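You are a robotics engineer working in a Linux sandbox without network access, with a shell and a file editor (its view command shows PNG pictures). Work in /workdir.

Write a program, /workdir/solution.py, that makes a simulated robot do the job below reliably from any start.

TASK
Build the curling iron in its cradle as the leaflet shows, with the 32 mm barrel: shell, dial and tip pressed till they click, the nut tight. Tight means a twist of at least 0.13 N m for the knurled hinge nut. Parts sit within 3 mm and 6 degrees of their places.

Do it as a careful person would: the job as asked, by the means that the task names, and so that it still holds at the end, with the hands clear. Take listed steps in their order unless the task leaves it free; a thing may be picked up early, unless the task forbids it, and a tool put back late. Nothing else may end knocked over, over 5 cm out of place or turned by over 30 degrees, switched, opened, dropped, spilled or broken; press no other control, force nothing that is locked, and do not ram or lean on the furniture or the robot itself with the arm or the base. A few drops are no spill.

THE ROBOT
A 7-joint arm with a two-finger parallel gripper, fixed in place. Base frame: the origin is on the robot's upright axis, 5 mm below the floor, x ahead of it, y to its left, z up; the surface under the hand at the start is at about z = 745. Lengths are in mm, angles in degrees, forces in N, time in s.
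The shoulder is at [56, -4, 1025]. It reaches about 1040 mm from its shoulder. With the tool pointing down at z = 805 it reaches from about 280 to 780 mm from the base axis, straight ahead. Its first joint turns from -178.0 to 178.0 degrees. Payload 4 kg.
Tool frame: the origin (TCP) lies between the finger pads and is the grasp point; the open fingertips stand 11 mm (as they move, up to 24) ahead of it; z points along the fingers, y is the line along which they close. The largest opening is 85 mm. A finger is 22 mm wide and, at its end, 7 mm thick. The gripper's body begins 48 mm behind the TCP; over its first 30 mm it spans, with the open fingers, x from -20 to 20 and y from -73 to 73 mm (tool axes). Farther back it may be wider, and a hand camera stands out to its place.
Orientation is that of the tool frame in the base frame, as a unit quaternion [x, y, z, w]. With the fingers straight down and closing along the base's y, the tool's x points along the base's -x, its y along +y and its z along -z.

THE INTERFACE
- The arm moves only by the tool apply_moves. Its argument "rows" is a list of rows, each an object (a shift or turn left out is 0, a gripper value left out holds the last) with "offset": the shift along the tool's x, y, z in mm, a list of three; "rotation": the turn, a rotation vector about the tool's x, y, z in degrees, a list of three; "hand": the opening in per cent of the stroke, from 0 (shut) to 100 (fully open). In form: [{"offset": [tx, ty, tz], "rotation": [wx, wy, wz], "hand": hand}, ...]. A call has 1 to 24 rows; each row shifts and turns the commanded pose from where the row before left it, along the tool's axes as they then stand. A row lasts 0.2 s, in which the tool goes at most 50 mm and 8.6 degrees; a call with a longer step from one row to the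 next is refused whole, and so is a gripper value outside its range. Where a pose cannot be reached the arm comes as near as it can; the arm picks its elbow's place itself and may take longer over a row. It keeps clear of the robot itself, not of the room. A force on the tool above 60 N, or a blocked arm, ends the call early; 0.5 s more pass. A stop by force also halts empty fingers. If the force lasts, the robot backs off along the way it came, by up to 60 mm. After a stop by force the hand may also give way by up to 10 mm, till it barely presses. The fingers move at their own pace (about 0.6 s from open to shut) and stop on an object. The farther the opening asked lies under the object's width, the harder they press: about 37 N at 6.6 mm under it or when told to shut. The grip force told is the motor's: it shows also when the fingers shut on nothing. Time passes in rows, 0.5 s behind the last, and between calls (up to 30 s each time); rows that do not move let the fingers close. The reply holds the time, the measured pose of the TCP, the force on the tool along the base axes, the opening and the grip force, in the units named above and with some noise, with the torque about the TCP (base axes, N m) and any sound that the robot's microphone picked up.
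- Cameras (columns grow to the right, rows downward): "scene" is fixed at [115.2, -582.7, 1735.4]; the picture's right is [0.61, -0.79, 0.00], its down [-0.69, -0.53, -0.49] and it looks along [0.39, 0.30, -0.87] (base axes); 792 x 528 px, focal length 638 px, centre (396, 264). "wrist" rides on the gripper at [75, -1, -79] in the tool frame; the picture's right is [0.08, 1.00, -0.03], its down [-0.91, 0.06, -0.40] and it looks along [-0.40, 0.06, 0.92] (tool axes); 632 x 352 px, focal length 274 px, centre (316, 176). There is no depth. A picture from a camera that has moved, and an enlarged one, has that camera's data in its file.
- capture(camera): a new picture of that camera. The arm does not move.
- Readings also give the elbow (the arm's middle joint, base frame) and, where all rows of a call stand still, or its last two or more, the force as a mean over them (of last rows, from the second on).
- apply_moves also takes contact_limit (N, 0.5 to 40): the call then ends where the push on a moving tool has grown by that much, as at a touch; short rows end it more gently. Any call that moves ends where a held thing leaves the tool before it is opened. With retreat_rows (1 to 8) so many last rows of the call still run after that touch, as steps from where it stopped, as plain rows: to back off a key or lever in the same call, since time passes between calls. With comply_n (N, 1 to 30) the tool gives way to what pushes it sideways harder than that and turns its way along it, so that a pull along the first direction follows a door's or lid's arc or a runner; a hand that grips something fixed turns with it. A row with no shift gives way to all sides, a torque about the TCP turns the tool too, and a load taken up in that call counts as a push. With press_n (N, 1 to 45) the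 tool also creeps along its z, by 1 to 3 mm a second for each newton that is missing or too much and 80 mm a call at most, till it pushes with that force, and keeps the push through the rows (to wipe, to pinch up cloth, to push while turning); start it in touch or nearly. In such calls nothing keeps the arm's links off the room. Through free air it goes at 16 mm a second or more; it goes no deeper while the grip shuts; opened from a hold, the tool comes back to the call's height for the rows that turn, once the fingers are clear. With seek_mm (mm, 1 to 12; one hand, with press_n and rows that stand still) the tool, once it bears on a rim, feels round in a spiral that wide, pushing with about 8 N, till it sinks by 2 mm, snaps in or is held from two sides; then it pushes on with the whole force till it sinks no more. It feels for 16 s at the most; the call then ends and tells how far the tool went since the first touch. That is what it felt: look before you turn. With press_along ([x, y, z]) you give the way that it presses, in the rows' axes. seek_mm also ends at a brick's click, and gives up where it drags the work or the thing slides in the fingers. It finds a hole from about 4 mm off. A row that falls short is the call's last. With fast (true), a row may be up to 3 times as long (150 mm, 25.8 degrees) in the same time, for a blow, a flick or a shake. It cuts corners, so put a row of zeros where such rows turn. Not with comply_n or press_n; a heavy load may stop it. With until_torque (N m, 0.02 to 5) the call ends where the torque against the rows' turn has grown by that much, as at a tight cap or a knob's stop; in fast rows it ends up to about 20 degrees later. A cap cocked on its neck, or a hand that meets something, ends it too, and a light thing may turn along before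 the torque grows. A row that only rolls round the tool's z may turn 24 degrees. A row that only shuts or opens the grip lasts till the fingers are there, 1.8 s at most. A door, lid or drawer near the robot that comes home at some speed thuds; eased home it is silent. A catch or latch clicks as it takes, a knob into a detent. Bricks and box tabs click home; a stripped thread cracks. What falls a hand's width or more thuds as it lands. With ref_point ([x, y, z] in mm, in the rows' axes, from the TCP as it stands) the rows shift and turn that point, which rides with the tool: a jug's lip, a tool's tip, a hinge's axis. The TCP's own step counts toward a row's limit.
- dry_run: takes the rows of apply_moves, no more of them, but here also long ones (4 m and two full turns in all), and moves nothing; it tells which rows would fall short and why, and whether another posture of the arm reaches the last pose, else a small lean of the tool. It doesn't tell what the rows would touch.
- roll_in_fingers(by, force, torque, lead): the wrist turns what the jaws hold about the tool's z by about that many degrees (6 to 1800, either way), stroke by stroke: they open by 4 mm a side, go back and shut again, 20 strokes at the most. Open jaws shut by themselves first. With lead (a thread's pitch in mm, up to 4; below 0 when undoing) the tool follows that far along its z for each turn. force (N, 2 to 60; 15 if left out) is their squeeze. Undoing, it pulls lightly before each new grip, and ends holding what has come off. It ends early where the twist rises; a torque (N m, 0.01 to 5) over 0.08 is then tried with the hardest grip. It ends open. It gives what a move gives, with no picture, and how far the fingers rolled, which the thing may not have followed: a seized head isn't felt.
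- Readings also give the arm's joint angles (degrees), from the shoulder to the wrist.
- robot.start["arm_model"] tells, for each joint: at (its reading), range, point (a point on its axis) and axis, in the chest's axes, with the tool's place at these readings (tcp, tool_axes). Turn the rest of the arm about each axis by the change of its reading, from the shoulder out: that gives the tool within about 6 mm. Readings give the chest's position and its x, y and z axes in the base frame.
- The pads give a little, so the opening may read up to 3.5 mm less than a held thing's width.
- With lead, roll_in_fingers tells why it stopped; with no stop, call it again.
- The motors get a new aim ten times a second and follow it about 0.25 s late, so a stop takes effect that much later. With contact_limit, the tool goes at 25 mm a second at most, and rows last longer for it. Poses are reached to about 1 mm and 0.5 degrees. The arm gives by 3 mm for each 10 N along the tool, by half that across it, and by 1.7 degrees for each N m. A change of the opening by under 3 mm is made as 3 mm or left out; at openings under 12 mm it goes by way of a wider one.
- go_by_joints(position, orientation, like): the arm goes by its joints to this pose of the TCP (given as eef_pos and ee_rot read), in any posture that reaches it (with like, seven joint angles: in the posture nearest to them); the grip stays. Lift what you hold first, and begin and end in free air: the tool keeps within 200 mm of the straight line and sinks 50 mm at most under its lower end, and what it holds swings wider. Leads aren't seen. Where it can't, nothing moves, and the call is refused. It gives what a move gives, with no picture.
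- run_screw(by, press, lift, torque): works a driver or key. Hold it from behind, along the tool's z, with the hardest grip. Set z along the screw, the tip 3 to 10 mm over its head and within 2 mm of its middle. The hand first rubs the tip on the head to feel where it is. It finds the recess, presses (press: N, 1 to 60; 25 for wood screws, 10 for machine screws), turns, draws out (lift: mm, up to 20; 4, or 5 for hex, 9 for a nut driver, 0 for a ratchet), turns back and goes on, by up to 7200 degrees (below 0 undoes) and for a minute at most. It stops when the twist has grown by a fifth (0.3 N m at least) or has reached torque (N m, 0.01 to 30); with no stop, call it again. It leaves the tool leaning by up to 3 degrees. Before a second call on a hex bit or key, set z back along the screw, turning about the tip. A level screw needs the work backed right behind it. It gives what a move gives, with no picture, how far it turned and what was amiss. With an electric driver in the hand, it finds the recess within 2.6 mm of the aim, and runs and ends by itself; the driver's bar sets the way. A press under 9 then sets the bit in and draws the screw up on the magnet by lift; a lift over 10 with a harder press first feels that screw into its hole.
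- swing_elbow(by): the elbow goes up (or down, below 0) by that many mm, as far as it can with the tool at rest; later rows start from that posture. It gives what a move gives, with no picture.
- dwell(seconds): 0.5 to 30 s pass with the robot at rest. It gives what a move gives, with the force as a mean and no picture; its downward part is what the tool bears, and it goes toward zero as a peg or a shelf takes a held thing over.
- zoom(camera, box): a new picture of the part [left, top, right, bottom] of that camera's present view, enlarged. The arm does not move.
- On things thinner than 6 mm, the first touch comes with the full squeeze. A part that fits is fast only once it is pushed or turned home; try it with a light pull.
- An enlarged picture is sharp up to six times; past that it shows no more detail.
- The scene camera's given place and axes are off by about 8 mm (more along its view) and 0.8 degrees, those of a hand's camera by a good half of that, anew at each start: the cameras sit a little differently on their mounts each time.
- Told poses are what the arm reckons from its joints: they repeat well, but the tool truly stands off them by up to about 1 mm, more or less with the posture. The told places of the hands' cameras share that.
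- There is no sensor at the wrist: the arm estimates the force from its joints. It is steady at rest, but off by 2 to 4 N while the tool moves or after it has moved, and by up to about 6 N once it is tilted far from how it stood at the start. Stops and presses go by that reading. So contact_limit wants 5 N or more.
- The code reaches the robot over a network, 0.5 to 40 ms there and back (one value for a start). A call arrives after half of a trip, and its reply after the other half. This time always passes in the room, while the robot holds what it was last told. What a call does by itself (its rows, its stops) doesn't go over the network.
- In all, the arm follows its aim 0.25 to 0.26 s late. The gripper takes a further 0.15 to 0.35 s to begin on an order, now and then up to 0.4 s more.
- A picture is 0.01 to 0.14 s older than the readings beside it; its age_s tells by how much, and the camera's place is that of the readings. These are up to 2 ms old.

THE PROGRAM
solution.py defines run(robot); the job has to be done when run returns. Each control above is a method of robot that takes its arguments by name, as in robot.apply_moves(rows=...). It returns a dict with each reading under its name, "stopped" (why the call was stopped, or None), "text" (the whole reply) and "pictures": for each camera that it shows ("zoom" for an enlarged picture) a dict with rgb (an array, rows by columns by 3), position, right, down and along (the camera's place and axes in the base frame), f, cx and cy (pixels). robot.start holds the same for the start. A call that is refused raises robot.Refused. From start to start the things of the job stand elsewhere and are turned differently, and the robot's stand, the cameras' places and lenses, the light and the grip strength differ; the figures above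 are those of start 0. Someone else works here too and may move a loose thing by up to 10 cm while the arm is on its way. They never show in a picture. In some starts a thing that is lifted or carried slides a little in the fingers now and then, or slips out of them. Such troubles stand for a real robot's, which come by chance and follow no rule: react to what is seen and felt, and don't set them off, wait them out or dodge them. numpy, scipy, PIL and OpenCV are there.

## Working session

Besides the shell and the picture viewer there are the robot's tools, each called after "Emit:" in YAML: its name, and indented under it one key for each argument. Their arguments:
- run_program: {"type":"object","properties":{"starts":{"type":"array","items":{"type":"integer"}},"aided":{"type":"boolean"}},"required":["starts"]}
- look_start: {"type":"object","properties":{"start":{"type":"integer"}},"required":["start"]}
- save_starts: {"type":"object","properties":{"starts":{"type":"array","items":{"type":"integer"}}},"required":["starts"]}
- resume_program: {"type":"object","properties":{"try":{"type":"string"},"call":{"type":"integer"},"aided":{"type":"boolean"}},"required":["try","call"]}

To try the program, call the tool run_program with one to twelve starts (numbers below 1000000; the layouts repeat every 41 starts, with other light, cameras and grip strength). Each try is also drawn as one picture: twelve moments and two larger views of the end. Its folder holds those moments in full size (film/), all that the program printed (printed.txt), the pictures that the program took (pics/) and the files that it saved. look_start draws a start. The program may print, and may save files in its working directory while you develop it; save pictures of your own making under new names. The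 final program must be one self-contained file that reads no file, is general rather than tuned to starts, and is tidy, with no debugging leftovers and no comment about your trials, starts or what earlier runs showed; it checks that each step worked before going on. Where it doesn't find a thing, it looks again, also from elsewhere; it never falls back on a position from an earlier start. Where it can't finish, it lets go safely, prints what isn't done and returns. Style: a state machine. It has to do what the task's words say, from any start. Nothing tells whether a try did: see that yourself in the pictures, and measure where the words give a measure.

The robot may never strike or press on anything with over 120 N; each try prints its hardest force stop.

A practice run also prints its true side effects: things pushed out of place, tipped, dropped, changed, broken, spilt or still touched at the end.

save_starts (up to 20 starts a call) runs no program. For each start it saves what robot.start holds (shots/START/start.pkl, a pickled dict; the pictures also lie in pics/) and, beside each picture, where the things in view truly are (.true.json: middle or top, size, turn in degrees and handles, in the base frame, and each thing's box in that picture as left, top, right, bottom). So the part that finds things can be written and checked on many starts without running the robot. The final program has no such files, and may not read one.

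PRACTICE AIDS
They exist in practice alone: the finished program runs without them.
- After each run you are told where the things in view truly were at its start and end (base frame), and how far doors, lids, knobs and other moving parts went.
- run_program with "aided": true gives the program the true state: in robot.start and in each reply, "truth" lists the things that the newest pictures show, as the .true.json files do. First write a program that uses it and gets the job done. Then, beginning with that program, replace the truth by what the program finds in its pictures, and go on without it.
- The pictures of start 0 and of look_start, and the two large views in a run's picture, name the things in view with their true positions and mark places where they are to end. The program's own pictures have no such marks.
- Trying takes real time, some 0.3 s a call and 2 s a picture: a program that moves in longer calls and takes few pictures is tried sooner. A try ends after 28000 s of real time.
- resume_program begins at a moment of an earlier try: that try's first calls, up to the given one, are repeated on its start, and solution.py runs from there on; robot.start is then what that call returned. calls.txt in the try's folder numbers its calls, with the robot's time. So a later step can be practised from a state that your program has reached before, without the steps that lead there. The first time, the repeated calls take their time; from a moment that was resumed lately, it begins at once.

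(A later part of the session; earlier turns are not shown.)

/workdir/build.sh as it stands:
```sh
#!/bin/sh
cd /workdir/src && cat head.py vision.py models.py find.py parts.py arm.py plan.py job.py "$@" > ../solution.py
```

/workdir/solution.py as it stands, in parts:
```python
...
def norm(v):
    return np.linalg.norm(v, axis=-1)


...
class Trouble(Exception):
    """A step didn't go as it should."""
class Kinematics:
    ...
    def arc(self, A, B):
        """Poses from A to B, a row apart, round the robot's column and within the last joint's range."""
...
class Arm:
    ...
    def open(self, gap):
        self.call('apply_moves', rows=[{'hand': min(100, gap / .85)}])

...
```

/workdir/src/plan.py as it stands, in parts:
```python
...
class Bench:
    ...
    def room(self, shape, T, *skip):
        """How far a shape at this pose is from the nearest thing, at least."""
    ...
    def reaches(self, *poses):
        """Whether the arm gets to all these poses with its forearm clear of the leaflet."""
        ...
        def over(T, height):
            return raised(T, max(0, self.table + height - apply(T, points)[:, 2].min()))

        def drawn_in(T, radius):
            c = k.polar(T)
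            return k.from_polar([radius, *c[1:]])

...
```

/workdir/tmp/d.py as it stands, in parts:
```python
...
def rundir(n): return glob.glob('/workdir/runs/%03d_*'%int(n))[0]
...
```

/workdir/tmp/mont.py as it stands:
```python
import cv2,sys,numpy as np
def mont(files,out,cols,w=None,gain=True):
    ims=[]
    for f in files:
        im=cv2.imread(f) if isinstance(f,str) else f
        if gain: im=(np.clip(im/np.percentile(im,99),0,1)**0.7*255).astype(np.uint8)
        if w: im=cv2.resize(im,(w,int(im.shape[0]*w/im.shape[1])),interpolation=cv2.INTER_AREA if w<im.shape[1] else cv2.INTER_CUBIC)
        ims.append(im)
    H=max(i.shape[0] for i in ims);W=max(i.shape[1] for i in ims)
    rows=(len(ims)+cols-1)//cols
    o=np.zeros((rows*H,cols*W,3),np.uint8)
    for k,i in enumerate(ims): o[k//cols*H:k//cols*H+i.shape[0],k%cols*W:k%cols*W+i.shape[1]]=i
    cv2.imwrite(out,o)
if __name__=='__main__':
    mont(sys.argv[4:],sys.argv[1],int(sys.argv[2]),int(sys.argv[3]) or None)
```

```bash
cd /workdir && cat src/plan.py src/dev.py
```

```text
# ---------------------------------------------------------------- planning

Grasp = namedtuple('Grasp', 'tool width opening final')     # the tool's pose is in the part's frame


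def backed(T, distance):
    """A tool pose drawn back along the fingers."""
    return T @ flat(z=-distance)


def tool_at(grip, yaw, pitch, roll, opening):
    """The tool's pose with the pads at the grip's point and no corner of a fingertip below it."""
    T = down((*grip.point[:2], 0), yaw, pitch, roll) @ flat(z=10 - fingertips(grip.width))
    corners = list(product((-11, 11), (-opening / 2 - 7, opening / 2 + 7), [fingertips(grip.width)]))
    return raised(T, grip.point[2] - apply(T, corners)[:, 2].min())


@lru_cache(None)
def grasps_of(part):
    """All ways to take a part, with their cost, the best first."""
    options = []
    for rank, grip in enumerate([*part.grips, *part.handles]):
        leans = product((0, 10, 20, 30, 40, 50, -10, -20), (0, -6, 6))
        for (turn, yaw), (pitch, roll), spare in product(enumerate(grip.yaws), leans, (14, 8)):
            askew = 0 if grip.yaws is ANY else abs((yaw + 45) % 90 - 45)
            opening = min(85, round(grip.width + spare + 1.1 * askew))
            final = rank < len(part.grips) and not pitch and not roll
            cost = (4 * rank + .2 * turn + (14 - spare) + 60 * (not final)
                    + max(pitch, -2 * pitch) + 3 * abs(roll) + askew)
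            options.append((cost, Grasp(tool_at(grip, yaw, pitch, roll, opening), grip.width, opening, final)))
    return sorted(options, key=lambda option: option[0])


class Bench:
    """Where the things stand, and where there is room between them."""

    def __init__(self, kinematics):
        self.kinematics = kinematics
        self.table = 740.
        self.at = {COLUMN: pose(kinematics.column + self.table * Z)}
        self.covered = []

    def note(self, thing, T):
        """Record a thing that was found on the table, which tells also that the table reaches there."""
        self.at[thing] = T
        self.covered += list(apply(T, thing.shape.hull)[:, :2])

    def others(self, *skip):
        return [(thing.shape, T) for thing, T in self.at.items() if thing not in skip]

    def room(self, shape, T, *skip):
        """How far a shape at this pose is from the nearest thing, at least."""
        room = 60.
        mine = apply(T, shape.hull)
        for thing, K in self.at.items():
            local, hull = apply(inv(K), mine), thing.shape.hull
            apart = np.maximum(local.min(0) - hull.max(0), hull.min(0) - local.max(0)).max()
            if thing not in skip and apart - thing.margin < room:
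                room = min(room, shape.distance(apply(inv(T) @ K, thing.shape.cloud)).min() - thing.margin,
                           thing.shape.distance(apply(inv(K) @ T, shape.cloud)).min() - thing.margin)
        return room

    def reaches(self, *poses):
        """Whether the arm gets to all these poses with its forearm clear of the leaflet."""
        for T in poses:
            joints = self.kinematics.joints(T)
            if joints is None:
                return False
            points = self.kinematics.forward(joints)[1]
            forearm = np.linspace(points[3], points[5], 8)
            if LEAFLET in self.at and LEAFLET.shape.distance(apply(inv(self.at[LEAFLET]), forearm)).min() < 75:
                return False
        return True

    def grasp(self, part, T, limit=np.inf, failed=()):
        """The best way to take a part at this pose, or None."""
        best, elsewhere = None, self.at.get(part)
        self.at[part] = T
        for cost, grasp in grasps_of(part):
            if cost >= limit:
                break
            G, hand = T @ grasp.tool, hand_shape(grasp.opening)
            radius, _, _, spin, _, _ = self.kinematics.polar(G)
            if not 235 < radius < 735 or abs(spin) > 165 or apply(G, hand.hull)[:, 2].min() < self.table + 1:
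                continue
            room = min(self.room(hand, backed(G, d)) for d in (0, 15, 35, 60, 90))
            cost += 8 * max(0, 6 - room) + 200 * max(0, 1.5 - room) + 30 * sum(grasp is f for f in failed)
            if (room > -.5 and cost < limit and self.room(hand, raised(G, 80), part) > 3
                    and self.reaches(G, backed(G, 90), raised(G, 90))):
                best, limit = grasp, cost
        self.at.pop(part) if elsewhere is None else self.at.update({part: elsewhere})
        return best

    def free_place(self, part, held, tool, opening):
        """A pose on the table, near by, where the held part can be put down and then taken from straight above."""
        now, column = tool @ held, self.kinematics.column
        outline = cv2.convexHull(np.float32(self.covered))
        options = []
        for radius, azimuth, turn in product(range(330, 680, 30), range(-110, 70, 4), range(-90, 91, 30)):
            yaw = heading(now[:, 0]) + azimuth - heading(now[:3, 3] - column) + turn
            T = flat(*(column + radius * rot(azimuth * Z)[:, 0])[:2], self.table, yaw)
            options.append((norm((T - now)[:2, 3]) + abs(turn), T))
        options.sort(key=lambda option: option[0])
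        for room, (_, T) in product((30, 12), options):
            G = T @ inv(held)
            if (self.room(part.shape, T) > room and self.room(hand_shape(opening), G) > room / 2
                    and all(cv2.pointPolygonTest(outline, p[:2], False) > 0 for p in apply(T, part.shape.hull))
                    and self.reaches(G, raised(G, 90)) and self.grasp(part, T, limit=15)):
                return T
        raise Trouble('no free place on the table')

    def route(self, A, B, load):
        """A way from A to B, up, across and down, as low as is safe. The load lists (shape, pose in the tool frame)."""
        k = self.kinematics
        points = np.vstack([apply(T, shape.hull) for shape, T in load])

        def over(T, height):
            return raised(T, max(0, self.table + height - apply(T, points)[:, 2].min()))

        def drawn_in(T, radius):
            c = k.polar(T)
            return k.from_polar([radius, *c[1:]])

        for height, radius in product((40, 60, 85, 130, 300), (None, 500, 420, 340)):
            stops = [over(A, height), over(B, height)]
            if radius:
                stops[1:1] = [drawn_in(T, radius) for T in stops]
            across = [T for P, Q in zip(stops, stops[1:]) for T in k.arc(P, Q)]
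            if self.reaches(*stops) and all(self.room(shape, S @ T) > 14 for S in [stops[0], *across] for shape, T in load):
                return k.arc(A, stops[0]) + across + k.arc(stops[-1], B)
        raise Trouble('no free way')



# ---- development hooks
import pickle, time, sys, os, traceback
np.set_printoptions(precision=2, suppress=True, linewidth=200)
LOG, LINES, NOW = [], [], {}
def say(*a): LINES.append(' '.join(str(x) for x in a))
_print = print
def print(*a):
    say('!!', *a); _print(NOW['job'].arm.n, NOW['job'].todo[0].name if NOW['job'].todo else '', *a)
def xyy(T): return np.r_[T[:3, 3], Rotation.from_matrix(T[:3, :3]).as_euler('ZYX', degrees=True)]
_call, _shot = Arm.call, Arm.shot
def call(self, name, **a):
    self.n = getattr(self, 'n', 0) + 1
    r = _call(self, name, **a)
    if r.get('truth'): self.truth = r['truth']
    if 'eef_pos' in r:
        base = 'clock eef_pos ee_rot ft_force moment finger_gap gripper_force joint elbow chest mean joints stopped truth'.split()
        extra = [l for l in r['text'].split('\n') if l.strip() and l.split(':')[0].split()[0] not in base]
        job = NOW['job']; fine = NOW.get('state') in FINE
        if name != 'swing_elbow' and (extra or r['stopped'] or (fine and 'contact_limit' in a) or a.get('rows', [{}])[0].get('hand') == 0 and NOW.get('state') == 'take'):
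            e = ''
            if fine: e = 'err %s' % (job.bench.at[CRADLE][:3, :3].T @ (self.pose - job.goal)[:3, 3])
            say('     ', self.n, name[:5], a.get('contact_limit', ''), e, 'F', r.get('mean force', r['ft_force']), 'gap', r['finger_gap'], (r['stopped'] or '').split(': the force on the tool changed')[0], ' | '.join(extra))
    return r
FINE = ('insert', 'press', 'screw', 'release', 'press_on_top')
def shot(self, box=None):
    s = _shot(self, box)
    self.k = getattr(self, 'k', 0) + 1
    s.meta = dict(k=self.k, n=self.n, kind='wrist' if box is None else 'zoom', T=self.pose, gap=self.gap, fix=self.camera_fix)
    return s
Arm.call, Arm.shot = call, shot
ALL = [CRADLE, LEAFLET, COLUMN, *PLAINEST_FIRST]
BYSHAPE = {id(t.shape): t for t in ALL}
def record(tag, shots, thing, T, fit):
    LOG.append(dict(tag=tag, shots=[s.meta for s in shots], name=thing.name, T=fit.pose, T0=T, share=fit.share, part=NOW['job'].todo[0].name if NOW['job'].todo else '', state=NOW['state'],
                    hiders=[(BYSHAPE[id(s)].name, K) for s, K in shots[0].hiders[1:] if id(s) in BYSHAPE] if shots else [], truth=getattr(NOW['job'].arm, 'truth', None)))
    job = NOW['job']; F = T
    if tag == 'sight_held': F = pose(T[:3, 3], job.arm.pose[:3, :3])
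    say('   #%d' % (len(LOG) - 1), tag, thing.name, len(shots), '%.2f' % fit.share, change(T, fit.pose, F))
_refine, _match, _calibrate = refine, match, calibrate
def refine(shots, shape, T, *a, **k):
    fit = _refine(shots, shape, T, *a, **k); tag = sys._getframe(1).f_code.co_name
    if hasattr(Job, tag) and id(shape) in BYSHAPE: record(tag, shots, BYSHAPE[id(shape)], T, fit)
    return fit
def match(shots, thing, T, *a, **k):
    fit = _match(shots, thing, T, *a, **k); tag = sys._getframe(1).f_code.co_name
    if hasattr(Job, tag): record(tag, shots, thing, T, fit)
    return fit
def calibrate(*a):
    r = _calibrate(*a); say('   calib', xyy(r[0])[:4], change(np.eye(4), r[1]), '%.2f' % r[2]); return r
def traced(name):
    inner = getattr(Job, name)
    def state(self):
        NOW['state'] = name; t = time.process_time()
        more = ''
        if name == 'take': more = 'polar %s final %s opening %s width %s' % (self.arm.kinematics.polar(self.goal).round(), self.grasp.final, self.grasp.opening, self.grasp.width)
        say(getattr(self.arm, 'n', 0), 't%.0f cpu%.0f' % (self.arm.reply['clock'], t), name.upper(), self.todo[0].name if self.todo else '', more)
        SNAPS.append(snapshot(self, name))
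        return inner(self)
    state.__name__ = name
    setattr(Job, name, state)
SNAPS = []
def snapshot(job, state):
    d = {k: v for k, v in vars(job).items() if k not in ('arm', 'bench', 'todo', 'overview', 'failed', 'grasp')}
    return pickle.loads(pickle.dumps(dict(n=getattr(job.arm, 'n', 0), state=state, job=d, todo=[p.name for p in job.todo], grasp=job.grasp and tuple(job.grasp), at={t.name: T for t, T in job.bench.at.items()}, table=job.bench.table,
        covered=cv2.convexHull(np.float32(job.bench.covered))[:, 0] if job.bench.covered else [], fix=job.arm.camera_fix, aim=job.arm.aim, mount=job.arm.mount)))
_names = list(vars(Job))
for _n in _names[_names.index('find_cradle'):]:
    if not _n.startswith('_'): traced(_n)
def run(robot):
    job = NOW['job'] = Job(robot)
    try: job.run()
    except Exception: print(traceback.format_exc()[-900:])
    finally:
        _print('cpu %.0f' % time.process_time())
        pickle.dump(LOG, open('log.pkl', 'wb')); pickle.dump(SNAPS, open('snaps.pkl', 'wb')); open('log.txt', 'w').write('\n'.join(LINES) + '\n')
```

```bash
cd /workdir && cat src/job.py
```

```text
# ---------------------------------------------------------------- the job

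class Job:
    """A state machine: each state is a method that returns the next state, or raises Trouble."""

    def __init__(self, robot):
        self.arm = Arm(robot)
        self.bench = Bench(self.arm.kinematics)
        self.todo = list(STEPS)
        self.overview = []      # the newest shots of the whole table
        self.grasp = None       # how the part is, or is to be, taken
        self.held = None        # the pose of the held part in the tool frame
        self.goal = None        # the tool's pose at which the held part is in its seat
        self.failed = []        # grasps that went wrong
        self.setbacks = 0

    @property
    def part(self):
        return self.todo[0]

    def run(self):
        state = self.find_cradle
        while state:
            try:
                state = state()
            except (Trouble, self.arm.robot.Refused) as trouble:
                print(f'{state.__name__}: {trouble}')
                self.setbacks += 1
                state = None if state == self.finish else self.recover if self.setbacks < 4 else self.finish
        print('Not done: ' + ', '.join(part.name for part in self.todo) if self.todo else 'The curling iron is built.')

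    # ------------------------------------------------------------ moving and looking

    def load(self):
        """What rides with the tool, as (shape, pose in the tool frame)."""
        hand = [(hand_shape(round(self.arm.gap)), np.eye(4))]
        return hand if self.held is None else hand + [(self.part.shape, self.held)]

    def travel(self, T):
        self.arm.follow(self.bench.route(self.arm.aim, T, self.load()))
        self.arm.raise_elbow()

    def behind(self, shots, thing):
        """These shots, with all that may hide the thing in them."""
        hand, *held = [(shape, self.arm.pose @ T) for shape, T in self.load()]
        for shot in shots:
            shot.hiders = [hand] + (held if thing in self.bench.at else []) + self.bench.others(thing, COLUMN)
        return shots

    def close_ups(self, thing, T, margin=6):
        return self.behind(self.arm.shots(apply(T, thing.shape.cloud), margin), thing)

    def overlook(self, radius, azimuth, side):
        """A picture from high above; the side (1 or -1) tells which way round the camera looks."""
        self.travel(self.arm.kinematics.from_polar((radius, azimuth, self.bench.table + 380, 90 * side, 0, 0)))
        return self.arm.shot()

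    def survey(self):
        """Pictures of the whole table, from the other side each time."""
        side = 1 if self.overview and self.side < 0 else -1
        self.side = side
        self.arm.shut()
        self.overview = [self.overlook(560 + 25 * (side + 1), azimuth + 8 * side, side) for azimuth in range(65, -101, -15)]

    def chart(self, shots, corner=(-180, -1020), size=(1224, 1728)):
        for shot in shots:
            shot.cam = shot.told @ self.arm.camera_fix
            shot.hiders[1:] = [(LEAFLET.shape, self.bench.at[LEAFLET])] if LEAFLET in self.bench.at else []
        return Chart(shots, self.bench.table, corner, size)

    def locate(self, thing, chart):
        """Look closely at the likeliest places of a thing, and note where it is."""
        self.bench.at.pop(thing, None)
        for T in chart.candidates(thing, self.bench.others())[:3]:
            cloud = apply(T, thing.shape.cloud)
            views = [s for s in chart.shots if s.shows(cloud).any()]
            if not views:
                continue
            view = max(views, key=lambda s: s.shows(cloud, 10).mean() / norm(s.cam[:3, 3] - cloud.mean(0)) ** .5)
            self.travel(view.hiders[0][1])
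            fit = match(self.close_ups(thing, T, 35 if len(thing.flips) > 1 else 10), thing, T)
            if fit.share > thing.sure:
                self.bench.note(thing, fit.pose)
                return True
        return False

    def sight(self, part):
        """Measure a part that lies where it was last seen. Tells whether it does."""
        T = self.bench.at[part]
        shots = self.close_ups(part, T)
        fit = match(shots, part, T, flips=(0,))
        if fit.share > part.sure:
            self.bench.at[part] = by_pointer(shots[0], fit.pose) if part is DIAL else fit.pose
        return fit.share > part.sure

    def sight_cradle(self):
        """Measure the cradle from this posture of the arm, and with it all that is built so far."""
        at = self.bench.at
        fit = refine(self.behind([self.arm.shot()], CRADLE), CRADLE.shape, at[CRADLE], (.7, .7, .5, 0, 0, .1))
        shift = fit.pose @ inv(at[CRADLE])
        for thing in [CRADLE, *STEPS[:len(STEPS) - len(self.todo)]]:
            at[thing] = shift @ at[thing]

    def sight_held(self, free):
        tool, T = self.arm.pose, self.arm.pose @ self.held
        fit = refine(self.close_ups(self.part, T), self.part.shape, T, free, tool @ flat(z=18))
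        return Fit(inv(tool) @ fit.pose, *fit[1:])

    def seat(self, part):
        return self.bench.at[part.host] @ pose(part.seat)

    def aim_at_seat(self):
        """Set the goal; a part that is the same all round goes in with the camera toward the barrel's end."""
        seat = self.seat(self.part)
        if self.part in (BUTTON, NUT):
            seat = seat @ flat(yaw=180 - heading(inv(self.held)[:, 0]))
        self.goal = seat @ inv(self.held)

    @property
    def way(self):
        return self.bench.at[self.part.host][:3, :3] @ self.part.way

    def short_of_goal(self, distance):
        return pose(-distance * self.way) @ self.goal

    @property
    def missing(self):
        """How far the held part still is from its seat."""
        return (self.goal - self.arm.pose)[:3, 3] @ self.way

    # ------------------------------------------------------------ states

    def find_cradle(self):
        arm, bench, k = self.arm, self.bench, self.arm.kinematics
        arm.line(raised(arm.aim, bench.table + 350 - arm.aim[2, 3]))
        arm.jump(k.from_polar((470, -20, bench.table + 350, -30, 0, 0)))
        self.survey()
        bench.at.pop(LEAFLET, None)
        chart = self.chart(self.overview, (100, -900), (900, 1260))
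        for thing in (CRADLE, LEAFLET):
            found = chart.candidates(thing, bench.others(thing))
            if not found:
                raise Trouble(f'the {thing.name} is not in sight')
            bench.at[thing] = found[0]
        T = search(self.overview, CRADLE.shape, bench.at[CRADLE], (8, 8, 12, 0, 0, 1.5))
        bench.at[CRADLE] = refine(self.overview, CRADLE.shape, T, (9, 9, 9, 0, 0, 2), widths=(3, 2, 1)).pose
        return self.calibrate_camera

    def calibrate_camera(self):
        arm, bench = self.arm, self.bench
        middle = apply(bench.at[CRADLE], (30, -25, 130))
        azimuth = heading(middle - arm.kinematics.column)
        arm.open(85)
        shots = []
        for spin, pitch in ((-145, 0), (-90, 22), (-90, -22), (-30, 0), (30, 0), (90, 22), (90, -22), (145, 0)):
            self.travel(down(middle, azimuth + spin, pitch))
            shots.append(arm.shot())
        T, fix, share = calibrate(shots, CRADLE.shape, bench.at[CRADLE], arm.camera_fix)
        if share < .6:
            raise Trouble('the cradle is not where it seemed to be')
        arm.camera_fix, bench.table = fix, T[2, 3]
        bench.note(CRADLE, T)
        arm.shut()
        return self.take_stock

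    def take_stock(self):
        bench = self.bench
        T = bench.at.pop(LEAFLET)
        found = self.chart(self.overview, T[:2, 3] - 300, (600, 600)).candidates(LEAFLET, count=2)
        bench.note(LEAFLET, found[0] if found else T)
        for again in (False, True):
            missing = [thing for thing in PLAINEST_FIRST if thing not in bench.at]
            if missing:
                if again:
                    self.survey()
                chart = self.chart(self.overview)
                for thing in missing:
                    self.locate(thing, chart)
        return self.approach

    def look_for_part(self):
        """Look round the place where the part was last, then over the whole table."""
        last = self.bench.at.pop(self.part, self.arm.pose)
        radius, azimuth, *_ = self.arm.kinematics.polar(down(last[:3, 3], 0))
        self.arm.shut()
        shots = [self.overlook(np.clip(radius, 350, 600), azimuth + turn, -1) for turn in (10, -5, -20)]
        if not self.locate(self.part, self.chart(shots, last[:2, 3] - 300, (600, 600))):
            self.survey()
            if not self.locate(self.part, self.chart(self.overview)):
                raise Trouble(f'the {self.part.name} is not in sight')
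        return self.approach

    def approach(self):
        arm, bench, part = self.arm, self.bench, self.part
        if part not in bench.at:
            return self.look_for_part
        self.grasp = bench.grasp(part, bench.at[part], failed=self.failed)
        if not self.grasp:
            raise Trouble(f'the {part.name} cannot be reached')
        arm.open(self.grasp.opening)
        tool = bench.at[part] @ self.grasp.tool
        self.travel(backed(tool, 90))
        for distance in (90, 35):
            arm.line(backed(tool, distance), **({} if distance == 90 else {'contact_limit': 12}))
            before = bench.at[part]
            if not self.sight(part):
                raise Trouble(f'the {part.name} is no longer where it was')
            after = bench.at[part]
            tool = (pose((after - before)[:3, 3]) if part.round else after @ inv(before)) @ tool
        self.goal = tool
        return self.take

    def take(self):
        arm, part, grasp = self.arm, self.part, self.grasp
        arm.settle(backed(self.goal, 30))
        free = arm.line(self.goal, contact_limit=10) or norm((self.goal - arm.pose)[:3, 3]) < 2
        if free:
            arm.shut()
        if not free or not -3 < arm.gap - grasp.width < (2 if grasp.final else 15):
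            self.failed.append(grasp)
            arm.open(grasp.opening)
            arm.line(backed(self.goal, 60))
            raise Trouble(f'the fingers did not get hold of the {part.name}')
        T = self.bench.at.pop(part)
        off = change(arm.pose, self.goal)
        self.held = pose(off[:3] * (1, 0, 1)) @ inv(self.goal) @ T
        if grasp.final:
            self.held = self.sight_held((1, .3, 0, 0, 0, 0 if part.round else .2)).pose
        arm.line(raised(arm.aim, 25), step=13)
        return self.carry if grasp.final else self.set_down

    def set_down(self):
        arm, bench, part = self.arm, self.bench, self.part
        T = bench.free_place(part, self.held, arm.aim, self.grasp.opening)
        tool = T @ inv(self.held)
        self.travel(raised(tool, 20))
        arm.line(raised(tool, -3), step=3, contact_limit=7)
        arm.open(self.grasp.opening)
        bench.at[part], self.held = T, None
        arm.line(raised(arm.aim, 60), step=20)
        return self.approach

    def carry(self):
        arm, bench, part = self.arm, self.bench, self.part
        self.aim_at_seat()
        self.travel(raised(self.short_of_goal(part.entry), 18))
        self.sight_cradle()
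        if part.host is not CRADLE:
            host, T = part.host, bench.at[part.host]
            bench.at[host] = refine(self.close_ups(host, T), host.shape, T, (.5, .5, 0, 0, 0, .1)).pose
        spin = 0 if part.round else 1
        self.sight_held((3, .3, 3, 0, 3 * spin, .2 * spin))
        self.held = self.sight_held((1, .3, 0, 0, .5 * spin, .2 * spin)).pose
        self.aim_at_seat()
        return self.insert

    def insert(self):
        """Ease the part in; where it bears on a rim, lift it and try again a little to the side."""
        arm, part = self.arm, self.part
        sides = np.array(across(self.way))
        grid = np.array(list(product(np.arange(-2.4, 2.5, .2), repeat=2))) @ sides
        chance, clear = np.exp(-norm(grid) / .6), part.entry
        arm.heard = ''
        for _ in range(20):
            offset = pose(grid[chance.argmax()])
            arm.settle(offset @ self.short_of_goal(clear))
            arm.line(pose((clear + 4) * self.way) @ arm.aim, step=2, contact_limit=6)
            if self.missing < part.rest + 2:
                return getattr(self, part.fastening)
            tried = (arm.pose - self.short_of_goal(self.missing))[:3, 3]
            chance *= 1 - .9 * np.exp(-(norm(grid - tried) / .5) ** 4)
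            clear = self.missing + 3
            arm.line(pose(-3 * self.way) @ arm.aim)
        arm.line(self.short_of_goal(part.entry + 3), step=5)
        raise Trouble(f'the {part.name} does not go in')

    def press(self):
        for force in (12, 20, 30, 40):
            if 'snap' not in self.arm.heard:
                self.arm.push(self.way, force)
        if 'snap' not in self.arm.heard:
            print('NO SNAP')
        return self.release

    def screw(self):
        arm = self.arm
        for _ in range(6):
            reply = arm.call('roll_in_fingers', by=1800, force=20, torque=.2, lead=1)
            arm.aim = arm.pose
            if reply['stopped']:
                break
        return self.release

    def release(self):
        arm, part = self.arm, self.part
        arm.open(self.grasp.width + 8)
        self.bench.at[part], self.held = self.goal @ self.held, None
        arm.line(raised(arm.aim, 25), step=9)
        arm.line(raised(arm.aim, 35))
        return self.check

    def check(self):
        bench, part = self.bench, self.part
        self.sight_cradle()
        seat = self.seat(part)
        shots = self.close_ups(part, seat)
        spin = 0 if part.round else 1
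        refine(shots, part.shape, seat, (2, 2, 2, 1, 3, 2 * spin))
        fit = refine(shots, part.shape, seat, (2, 2, 0, 0, 0, 2 * spin))
        bench.at[part] = fit.pose
        self.todo.pop(0)
        self.setbacks = 0
        return self.approach if self.todo else self.finish

    def recover(self):
        """After trouble: put down what is held, and look afresh."""
        arm = self.arm
        if not self.bench.covered:
            return self.find_cradle
        if self.held is not None and arm.gap < self.grasp.width - 3:
            self.held = None
        if self.held is not None:
            return self.set_down
        return self.look_for_part

    def finish(self):
        arm = self.arm
        radius, azimuth, _, spin, _, _ = arm.kinematics.polar(arm.aim)
        self.travel(arm.kinematics.from_polar((420, azimuth, self.bench.table + 300, np.clip(spin, -120, 120), 0, 0)))


def run(robot):
    Job(robot).run()
```

```bash
cd /workdir && cat tmp/d.py tmp/v.py tmp/p1.py tmp/mont.py; ls runs/020_start13 runs/020_start13/* | head -60
```

```text
import sys,os,json,glob; sys.path.insert(0,'/workdir/tmp')
for f in os.environ.get('SRC','head vision models find parts arm plan job').split():
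    if os.path.exists(f'/workdir/src/{f}.py'): exec(open(f'/workdir/src/{f}.py').read())
import pickle,time
from mont import mont
np.set_printoptions(precision=2,suppress=True,linewidth=170)
SH=dict(lower=lower_shell_shape(),barrel=barrel_shape(),board=board_shape(),swivel=swivel_shape(),button=button_shape(),upper=upper_shell_shape(),dial=dial_shape(),clamp=clamp_shape(),nut=nut_shape(),tip=tip_shape(),cradle=cradle_shape())
def xyy(T): return np.r_[T[:3,3],Rotation.from_matrix(T[:3,:3]).as_euler('ZYX',degrees=True)]
def bright(rgb):
    im=np.ascontiguousarray(rgb[...,::-1]); return (np.clip(im/np.percentile(im,99.5),0,1)**0.7*255).astype(np.uint8)
def rundir(n): return glob.glob('/workdir/runs/%03d_*'%int(n))[0]
@lru_cache(None)
def picfiles(run):
    d=rundir(run);f=sorted(glob.glob(d+'/pics/*.png'),key=lambda s:int(os.path.basename(s).split('_')[0]))
    f=[x[:-4] for x in f if not os.path.basename(x).startswith('000')]
    calls=[int(l.split()[0]) for l in open(d+'/calls.txt') if l.split()[-1] in('zoom','capture')]
    return f,dict(zip(calls,f))
def picture(run,m):
    f,byc=picfiles(run);b=f[m['k']-1] if 'k' in m else byc[m['n']]
    p=json.load(open(b+'.json'));p['rgb']=cv2.imread(b+'.png')[...,::-1];return p
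def load_shot(run,m,fix=None):
    s=Shot(picture(run,m),m['fix'] if fix is None else fix,[(hand_shape(round(m['gap'])),m['T'])]);s.meta=m;return s
def load_log(run): return pickle.load(open(rundir(run)+'/log.pkl','rb'))
def overlay(shot,items,k=1):
    im=cv2.resize(bright(shot.rgb),None,fx=k,fy=k,interpolation=cv2.INTER_CUBIC)
    for shape,T in items:
        e=Edges(shot,shape,T,1,3000)
        if not e.n: continue
        o,w=e.nearest(0,.4)
        for (u,v),oo,ww in zip(e.uv,o,w):
            good=ww>.2 and abs(oo)<.35+.5*e.pixel
            cv2.circle(im,(int(((u+.5)*k-.5)*16),int(((v+.5)*k-.5)*16)),16,(0,255,0) if good else (255,0,255),-1,cv2.LINE_AA,4)
    return im
def label(im,t):
    cv2.putText(im,t,(4,14),0,.5,(0,0,0),3);cv2.putText(im,t,(4,14),0,.5,(0,255,255),1);return im

NAMES={'lower handle shell':('lower',flat(14,0)),'medium barrel':('barrel',flat(yaw=180)@flat(57)),'thin barrel':('thin',flat(yaw=180)@flat(57)),'thick barrel':('thick',flat(yaw=180)@flat(57)),'control board':('board',flat()),'cord swivel':('swivel',flat(-15.5)),'power button':('button',flat()),'iron clamp':('clamp',flat(-23,16.5)),'upper handle shell':('upper',flat()),'heat dial':('dial',flat()),'knurled hinge nut':('nut',flat()),'cool tip':('tip',flat()),'leaflet':('leaflet',flat())}
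SH.update(thin=barrel_shape(12.5),thick=barrel_shape(19),leaflet=leaflet_shape())
def survey(s,fix=np.eye(4)):
    P=pickle.load(open(f'/workdir/data/survey{s}.pkl','rb'));tr={}
    for p in P:
        for t in p['truth'] or []: tr[t['name']]=t
    z=np.median([t['foot_top_z'][0] for n,t in tr.items() if n in NAMES])
    T={NAMES[n][0]:flat(*t['centre'][:2],z,t['yaw'])@NAMES[n][1] for n,t in tr.items() if n in NAMES}
    shots=[Shot(p,fix,[(hand_shape(round(p['gap'])),p['T'])]) for p in P]
    return shots,T,z,tr
TH=dict(lower=LOWER,barrel=BARREL,thin=THIN_BARREL,thick=THICK_BARREL,board=BOARD,swivel=SWIVEL,button=BUTTON,clamp=CLAMP,upper=UPPER,dial=DIAL,nut=NUT,tip=TIP,leaflet=LEAFLET,cradle=CRADLE)
SH.update({t.name:t.shape for t in TH.values()});BY={t.name:t for t in TH.values()}
# v.py run pattern... : overlays of logged fits
exec(open('/workdir/tmp/d.py').read())
run=sys.argv[1];ims=[]
for i,e in enumerate(load_log(run)):
    key='%d:%s:%s'%(i,e['name'],e['tag'])
    if any(re.search(p,key) for p in sys.argv[2:]):
        for m in e['shots']:
            sh=SH.get(e['name']) or SHAPES[e['name']]
            ims.append(label(overlay(load_shot(run,m),[(sh,e['T'])]),key+' #%d'%m['n']))
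print(len(ims));mont(ims[:15],'/workdir/tmp/a.png',3,gain=False)
# offline test of the planner
exec(open('/workdir/tmp/d.py').read())
F=pickle.load(open('data/fix.pkl','rb'))
for s in map(int,sys.argv[1:]):
    shots,T,z,tr=survey(s,F[s][0]);T['cradle']=F[s][1];T['tip']=match(shots,TIP,T['tip']).pose;t=time.time()
    k=Kinematics(pickle.load(open(f'shots/{s}/start.pkl','rb')));b=Bench(k);b.table=z
    for n in T: b.note(TH[n],T[n])
    A=k.from_polar((500,0,1100,-90,0,0));out=[]
    for part in STEPS:
      try:
        for again in range(3):
            g=b.grasp(part,b.at[part])
            if not g: raise Trouble('NOGRASP')
            G=b.at[part]@g.tool;hand=[(hand_shape(g.opening),np.eye(4))];room=b.room(hand[0][0],G,part)
            r=b.route(A,backed(G,90),hand);b.at.pop(part);A=raised(G,25);H=inv(g.tool);load=[(hand_shape(round(g.width)),np.eye(4)),(part.shape,H)]
            if room<6: out.append('%s room %.1f'%(part.name,room))
            if g.final: break
            P=b.free_place(part,H,A,g.opening);b.route(A,raised(P@g.tool,20),load);b.at[part]=P;A=raised(P@g.tool,60)
            out.append('%s w%d/%d lean%s by %.0f'%(part.name,g.width,g.opening,Rotation.from_matrix(g.tool[:3,:3]@rot(180*X)).as_euler('ZYX',degrees=True).round(),norm((P@g.tool-G)[:2,3])))
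        S=b.at[part.host]@pose(part.seat)
        if part in(BUTTON,NUT): S=S@flat(yaw=180-heading(g.tool[:,0]))
        B=raised(pose(-part.entry*b.at[part.host][:3,:3]@part.way)@S@g.tool,18);r=b.route(A,B,load)
        top=max((x@H)[2,3] for x in r)-z
        if top>100: out.append('%s high %.0f'%(part.name,top))
        A=raised(S@g.tool,60)
      except Trouble as e: out.append('%s !!%s'%(part.name,e))
      b.at[part]=b.at[part.host]@pose(part.seat)
    print(s,'%.0fs'%(time.time()-t),'; '.join(out),flush=True)
import cv2,sys,numpy as np
def mont(files,out,cols,w=None,gain=True):
    ims=[]
    for f in files:
        im=cv2.imread(f) if isinstance(f,str) else f
        if gain: im=(np.clip(im/np.percentile(im,99),0,1)**0.7*255).astype(np.uint8)
        if w: im=cv2.resize(im,(w,int(im.shape[0]*w/im.shape[1])),interpolation=cv2.INTER_AREA if w<im.shape[1] else cv2.INTER_CUBIC)
        ims.append(im)
    H=max(i.shape[0] for i in ims);W=max(i.shape[1] for i in ims)
    rows=(len(ims)+cols-1)//cols
    o=np.zeros((rows*H,cols*W,3),np.uint8)
    for k,i in enumerate(ims): o[k//cols*H:k//cols*H+i.shape[0],k%cols*W:k%cols*W+i.shape[1]]=i
    cv2.imwrite(out,o)
if __name__=='__main__':
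    mont(sys.argv[4:],sys.argv[1],int(sys.argv[2]),int(sys.argv[3]) or None)
runs/020_start13/calib.pkl
runs/020_start13/calls.txt
runs/020_start13/film.png
runs/020_start13/printed.txt
runs/020_start13/solution.py

runs/020_start13:
calib.pkl
calls.txt
film
film.png
pics
printed.txt
solution.py

runs/020_start13/film:
00_0s.png
01_7s.png
02_18s.png
03_25s.png
04_32s.png
05_38s.png
06_50s.png
07_55s.png
08_61s.png
09_67s.png
10_78s.png
11_78s.png

runs/020_start13/pics:
000_scene.json
000_scene.png
000_wrist.json
000_wrist.png
004_wrist.json
004_wrist.png
007_wrist.json
007_wrist.png
009_wrist.json
009_wrist.png
011_wrist.json
011_wrist.png
014_wrist.json
014_wrist.png
017_wrist.json
017_wrist.png
019_wrist.json
019_wrist.png
022_wrist.json
022_wrist.png
024_wrist.json
024_wrist.png
026_wrist.json
026_wrist.png
029_wrist.json
029_wrist.png
031_wrist.json
031_wrist.png
034_wrist.json
034_wrist.png
```

View /workdir/tmp/leaf.png

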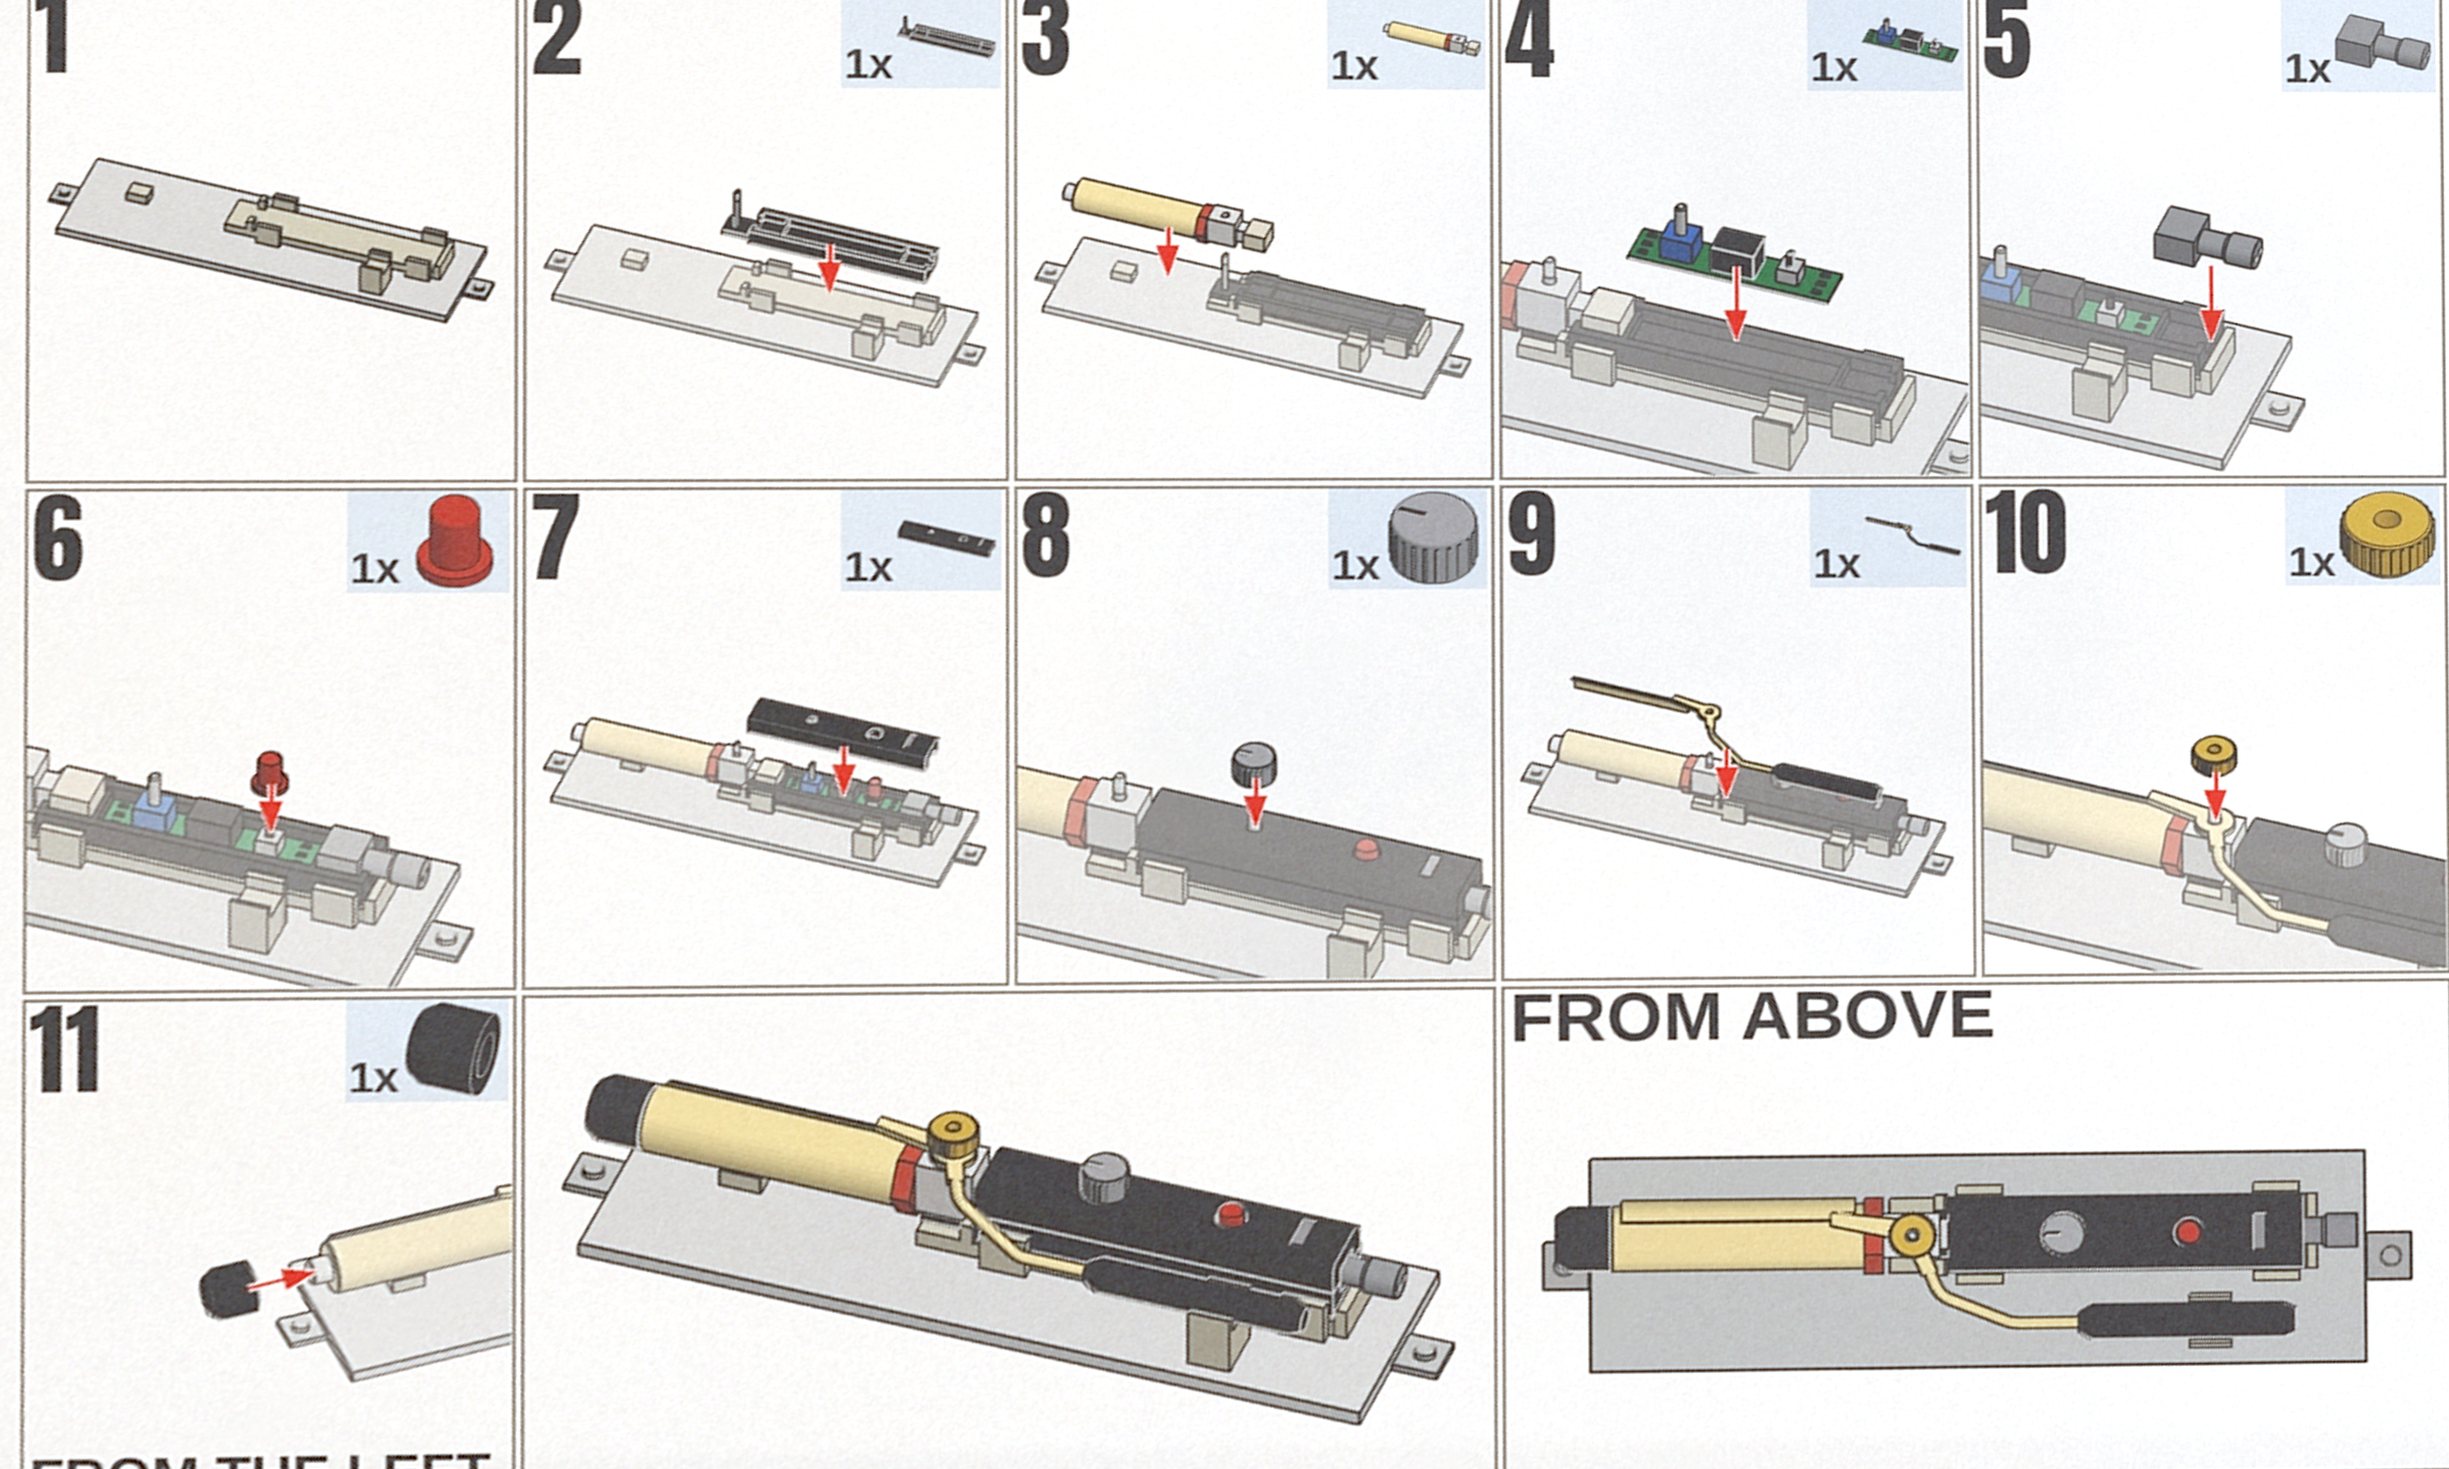

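```bash
cd /workdir && python3 - <<'E'
s=open('src/plan.py').read()
old=s[s.index("        for height, radius in product((40, 60, 85"):s.index("        raise Trouble('no free way')")]
new='''        def room(S):
            return min(self.room(shape, S @ T) for shape, T in load)

        for height, radius in product((40, 60, 85, 130, 300), (None, 500, 420, 340)):
            stops = [over(A, height), over(B, height)]
            ends = [(max(room(S), 4) - 3, S[:3, 3]) for S in stops]
            if radius:
                stops[1:1] = [drawn_in(T, radius) for T in stops]
            across = [T for P, Q in zip(stops, stops[1:]) for T in k.arc(P, Q)]
            if self.reaches(*stops) and all(room(S) > min(14, *(least + .05 * norm(S[:3, 3] - end) for least, end in ends))
                                            for S in [stops[0], *across]):
                return k.arc(A, stops[0]) + across + k.arc(stops[-1], B)
'''
s=s.replace(old,new);open('src/plan.py','w').write(s)
s=open('tmp/d.py').read()
s=s.replace("def rundir(n): return glob.glob('/workdir/runs/%03d_*'%int(n))[0]","import re\ndef rundir(n):\n    a=str(n).split('_');return glob.glob('/workdir/runs/%03d_'%int(a[0])+('start'+a[1] if len(a)>1 else '*'))[0]")
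open('tmp/d.py','w').write(s)
E
python3 tmp/p1.py 11 19 14; ./build.sh dev.py; python3 -c "import ast;ast.parse(open('solution.py').read())"
```

```text
11 3s lower shell w36/50 lean[180. -20.  -6.] by 112
19 11s lower shell room 1.5; lower shell !!no free way; clamp room 5.8
14 2s tip room 5.0
```

Emit:
run_program:
  starts: [14,2]
  aided: true

```text
start 14: the program ran to its end; ended at 296 s after 270 calls; force stops 0; side effects: mi button is still touched; picture: runs/021_start14/film.png
truly, at the start (base frame, mm): lower handle shell middle [537.0, -378.0, 763.0], turned -85.0 degrees; medium barrel middle [494.0, 256.0, 755.0], turned 84.0 degrees; control board middle [286.0, -389.0, 756.0], turned -150.0 degrees; cord swivel middle [443.0, -406.0, 747.0], turned 39.0 degrees; power button middle [388.0, 424.0, 748.0], turned -167.0 degrees; iron clamp middle [385.0, -132.0, 752.0], turned 91.0 degrees; upper handle shell middle [301.0, -514.0, 747.0], turned -167.0 degrees; heat dial middle [355.0, -403.0, 745.0], turned 147.0 degrees; knurled hinge nut middle [413.0, 93.0, 745.0], turned 130.0 degrees; cool tip middle [398.0, 364.0, 754.0], turned 175.0 degrees; leaflet middle [785.0, -172.0, 871.0], turned -102.0 degrees
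truly, at the end (base frame, mm): lower handle shell middle [507.0, -146.0, 780.0], turned -97.0 degrees; medium barrel middle [525.0, -2.0, 773.0], turned -97.0 degrees; control board middle [506.0, -159.0, 784.0], turned -96.0 degrees; cord swivel middle [495.0, -243.0, 772.0], turned -96.0 degrees; power button middle [503.0, -189.0, 795.0], turned -85.0 degrees; iron clamp middle [385.0, -132.0, 752.0], turned 91.0 degrees; upper handle shell middle [301.0, -514.0, 747.0], turned -167.0 degrees; heat dial middle [355.0, -403.0, 745.0], turned 147.0 degrees; knurled hinge nut middle [413.0, 93.0, 745.0], turned 130.0 degrees; cool tip middle [398.0, 364.0, 754.0], turned 175.0 degrees; leaflet middle [785.0, -172.0, 871.0], turned -102.0 degrees
270 button state()
  File "solution.py", line 1459, in state
    return inner(self)
  File "solution.py", line 1332, in insert
    arm.settle(offset @ self.short_of_goal(clear))
    ~~~~~~~~~~^^^^^^^^^^^^^^^^^^^^^^^^^^^^^^^^^^^^
  File "solution.py", line 869, in settle
    self.line(T)
    ~~~~~~~~~^^^
  File "solution.py", line 862, in line
    d = change(self.aim, T)
  File "solution.py", line 64, in change
    return np.r_[D[:3, 3], rotvec(D[:3, :3])]
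                           ~~~~~~^^^^^^^^^^^
  File "solution.py", line 25, in rotvec
    return Rotation.from_matrix(R).as_rotvec(degrees=True)
           ~~~~~~~~~~~~~~~~~~~~^^^
  File "scipy/spatial/transform/_rotation.pyx", line 1143, in scipy.spatial.transform._rotation.Rotation.from_matrix
ValueError: Non-positive determinant (left-handed or null coordinate frame) in rotation matrix 0: [[0.01 0.08 0.  ]
 [0.08 0.43 0.  ]
 [0.   0.   0.  ]].

cpu 26

start 2: the program ran to its end; ended at 180 s after 126 calls; force stops 0; side effects: mi lower is still touched; picture: runs/021_start2/film.png
truly, at the start (base frame, mm): lower handle shell middle [357.0, -253.0, 763.0], turned -27.0 degrees; medium barrel middle [485.0, 352.0, 755.0], turned 91.0 degrees; control board middle [376.0, -341.0, 756.0], turned -44.0 degrees; cord swivel middle [512.0, -389.0, 747.0], turned -114.0 degrees; power button middle [462.0, 499.0, 748.0], turned -158.0 degrees; iron clamp middle [307.0, 35.0, 752.0], turned -85.0 degrees; upper handle shell middle [376.0, -559.0, 747.0], turned -157.0 degrees; heat dial middle [439.0, 143.0, 745.0], turned -97.0 degrees; knurled hinge nut middle [588.0, -192.0, 745.0], turned -18.0 degrees; cool tip middle [348.0, 448.0, 754.0], turned -143.0 degrees
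truly, at the end (base frame, mm): lower handle shell middle [526.0, -82.0, 784.0], turned -93.0 degrees; medium barrel middle [485.0, 352.0, 755.0], turned 91.0 degrees; control board middle [376.0, -341.0, 756.0], turned -44.0 degrees; cord swivel middle [512.0, -389.0, 747.0], turned -114.0 degrees; power button middle [462.0, 499.0, 748.0], turned -158.0 degrees; iron clamp middle [307.0, 35.0, 752.0], turned -85.0 degrees; upper handle shell middle [376.0, -559.0, 747.0], turned -157.0 degrees; heat dial middle [439.0, 143.0, 745.0], turned -97.0 degrees; knurled hinge nut middle [588.0, -192.0, 745.0], turned -18.0 degrees; cool tip middle [348.0, 448.0, 754.0], turned -143.0 degrees; leaflet middle [758.0, -151.0, 871.0], turned -82.0 degrees; thick barrel middle [559.0, 283.0, 758.0], turned 70.0 degrees; thin barrel middle [413.0, 304.0, 753.0], turned 89.0 degrees
126 lower shell 64, in line
    return self.follow([moved(self.aim, self.aim, d * (i + 1) / n) for i in range(n)], **options)
           ~~~~~~~~~~~^^^^^^^^^^^^^^^^^^^^^^^^^^^^^^^^^^^^^^^^^^^^^^^^^^^^^^^^^^^^^^^^^^^^^^^^^^^
  File "solution.py", line 839, in follow
    steps = [change(A, B) for A, B in zip(path, path[1:])]
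             ~~~~~~^^^^^^
  File "solution.py", line 64, in change
    return np.r_[D[:3, 3], rotvec(D[:3, :3])]
                           ~~~~~~^^^^^^^^^^^
  File "solution.py", line 25, in rotvec
    return Rotation.from_matrix(R).as_rotvec(degrees=True)
           ~~~~~~~~~~~~~~~~~~~~^^^
  File "scipy/spatial/transform/_rotation.pyx", line 1143, in scipy.spatial.transform._rotation.Rotation.from_matrix
ValueError: Non-positive determinant (left-handed or null coordinate frame) in rotation matrix 0: [[   0.87    2.5    63.64]
 [   2.5     7.2   183.45]
 [  63.64  183.45 4671.39]].

cpu 24
```

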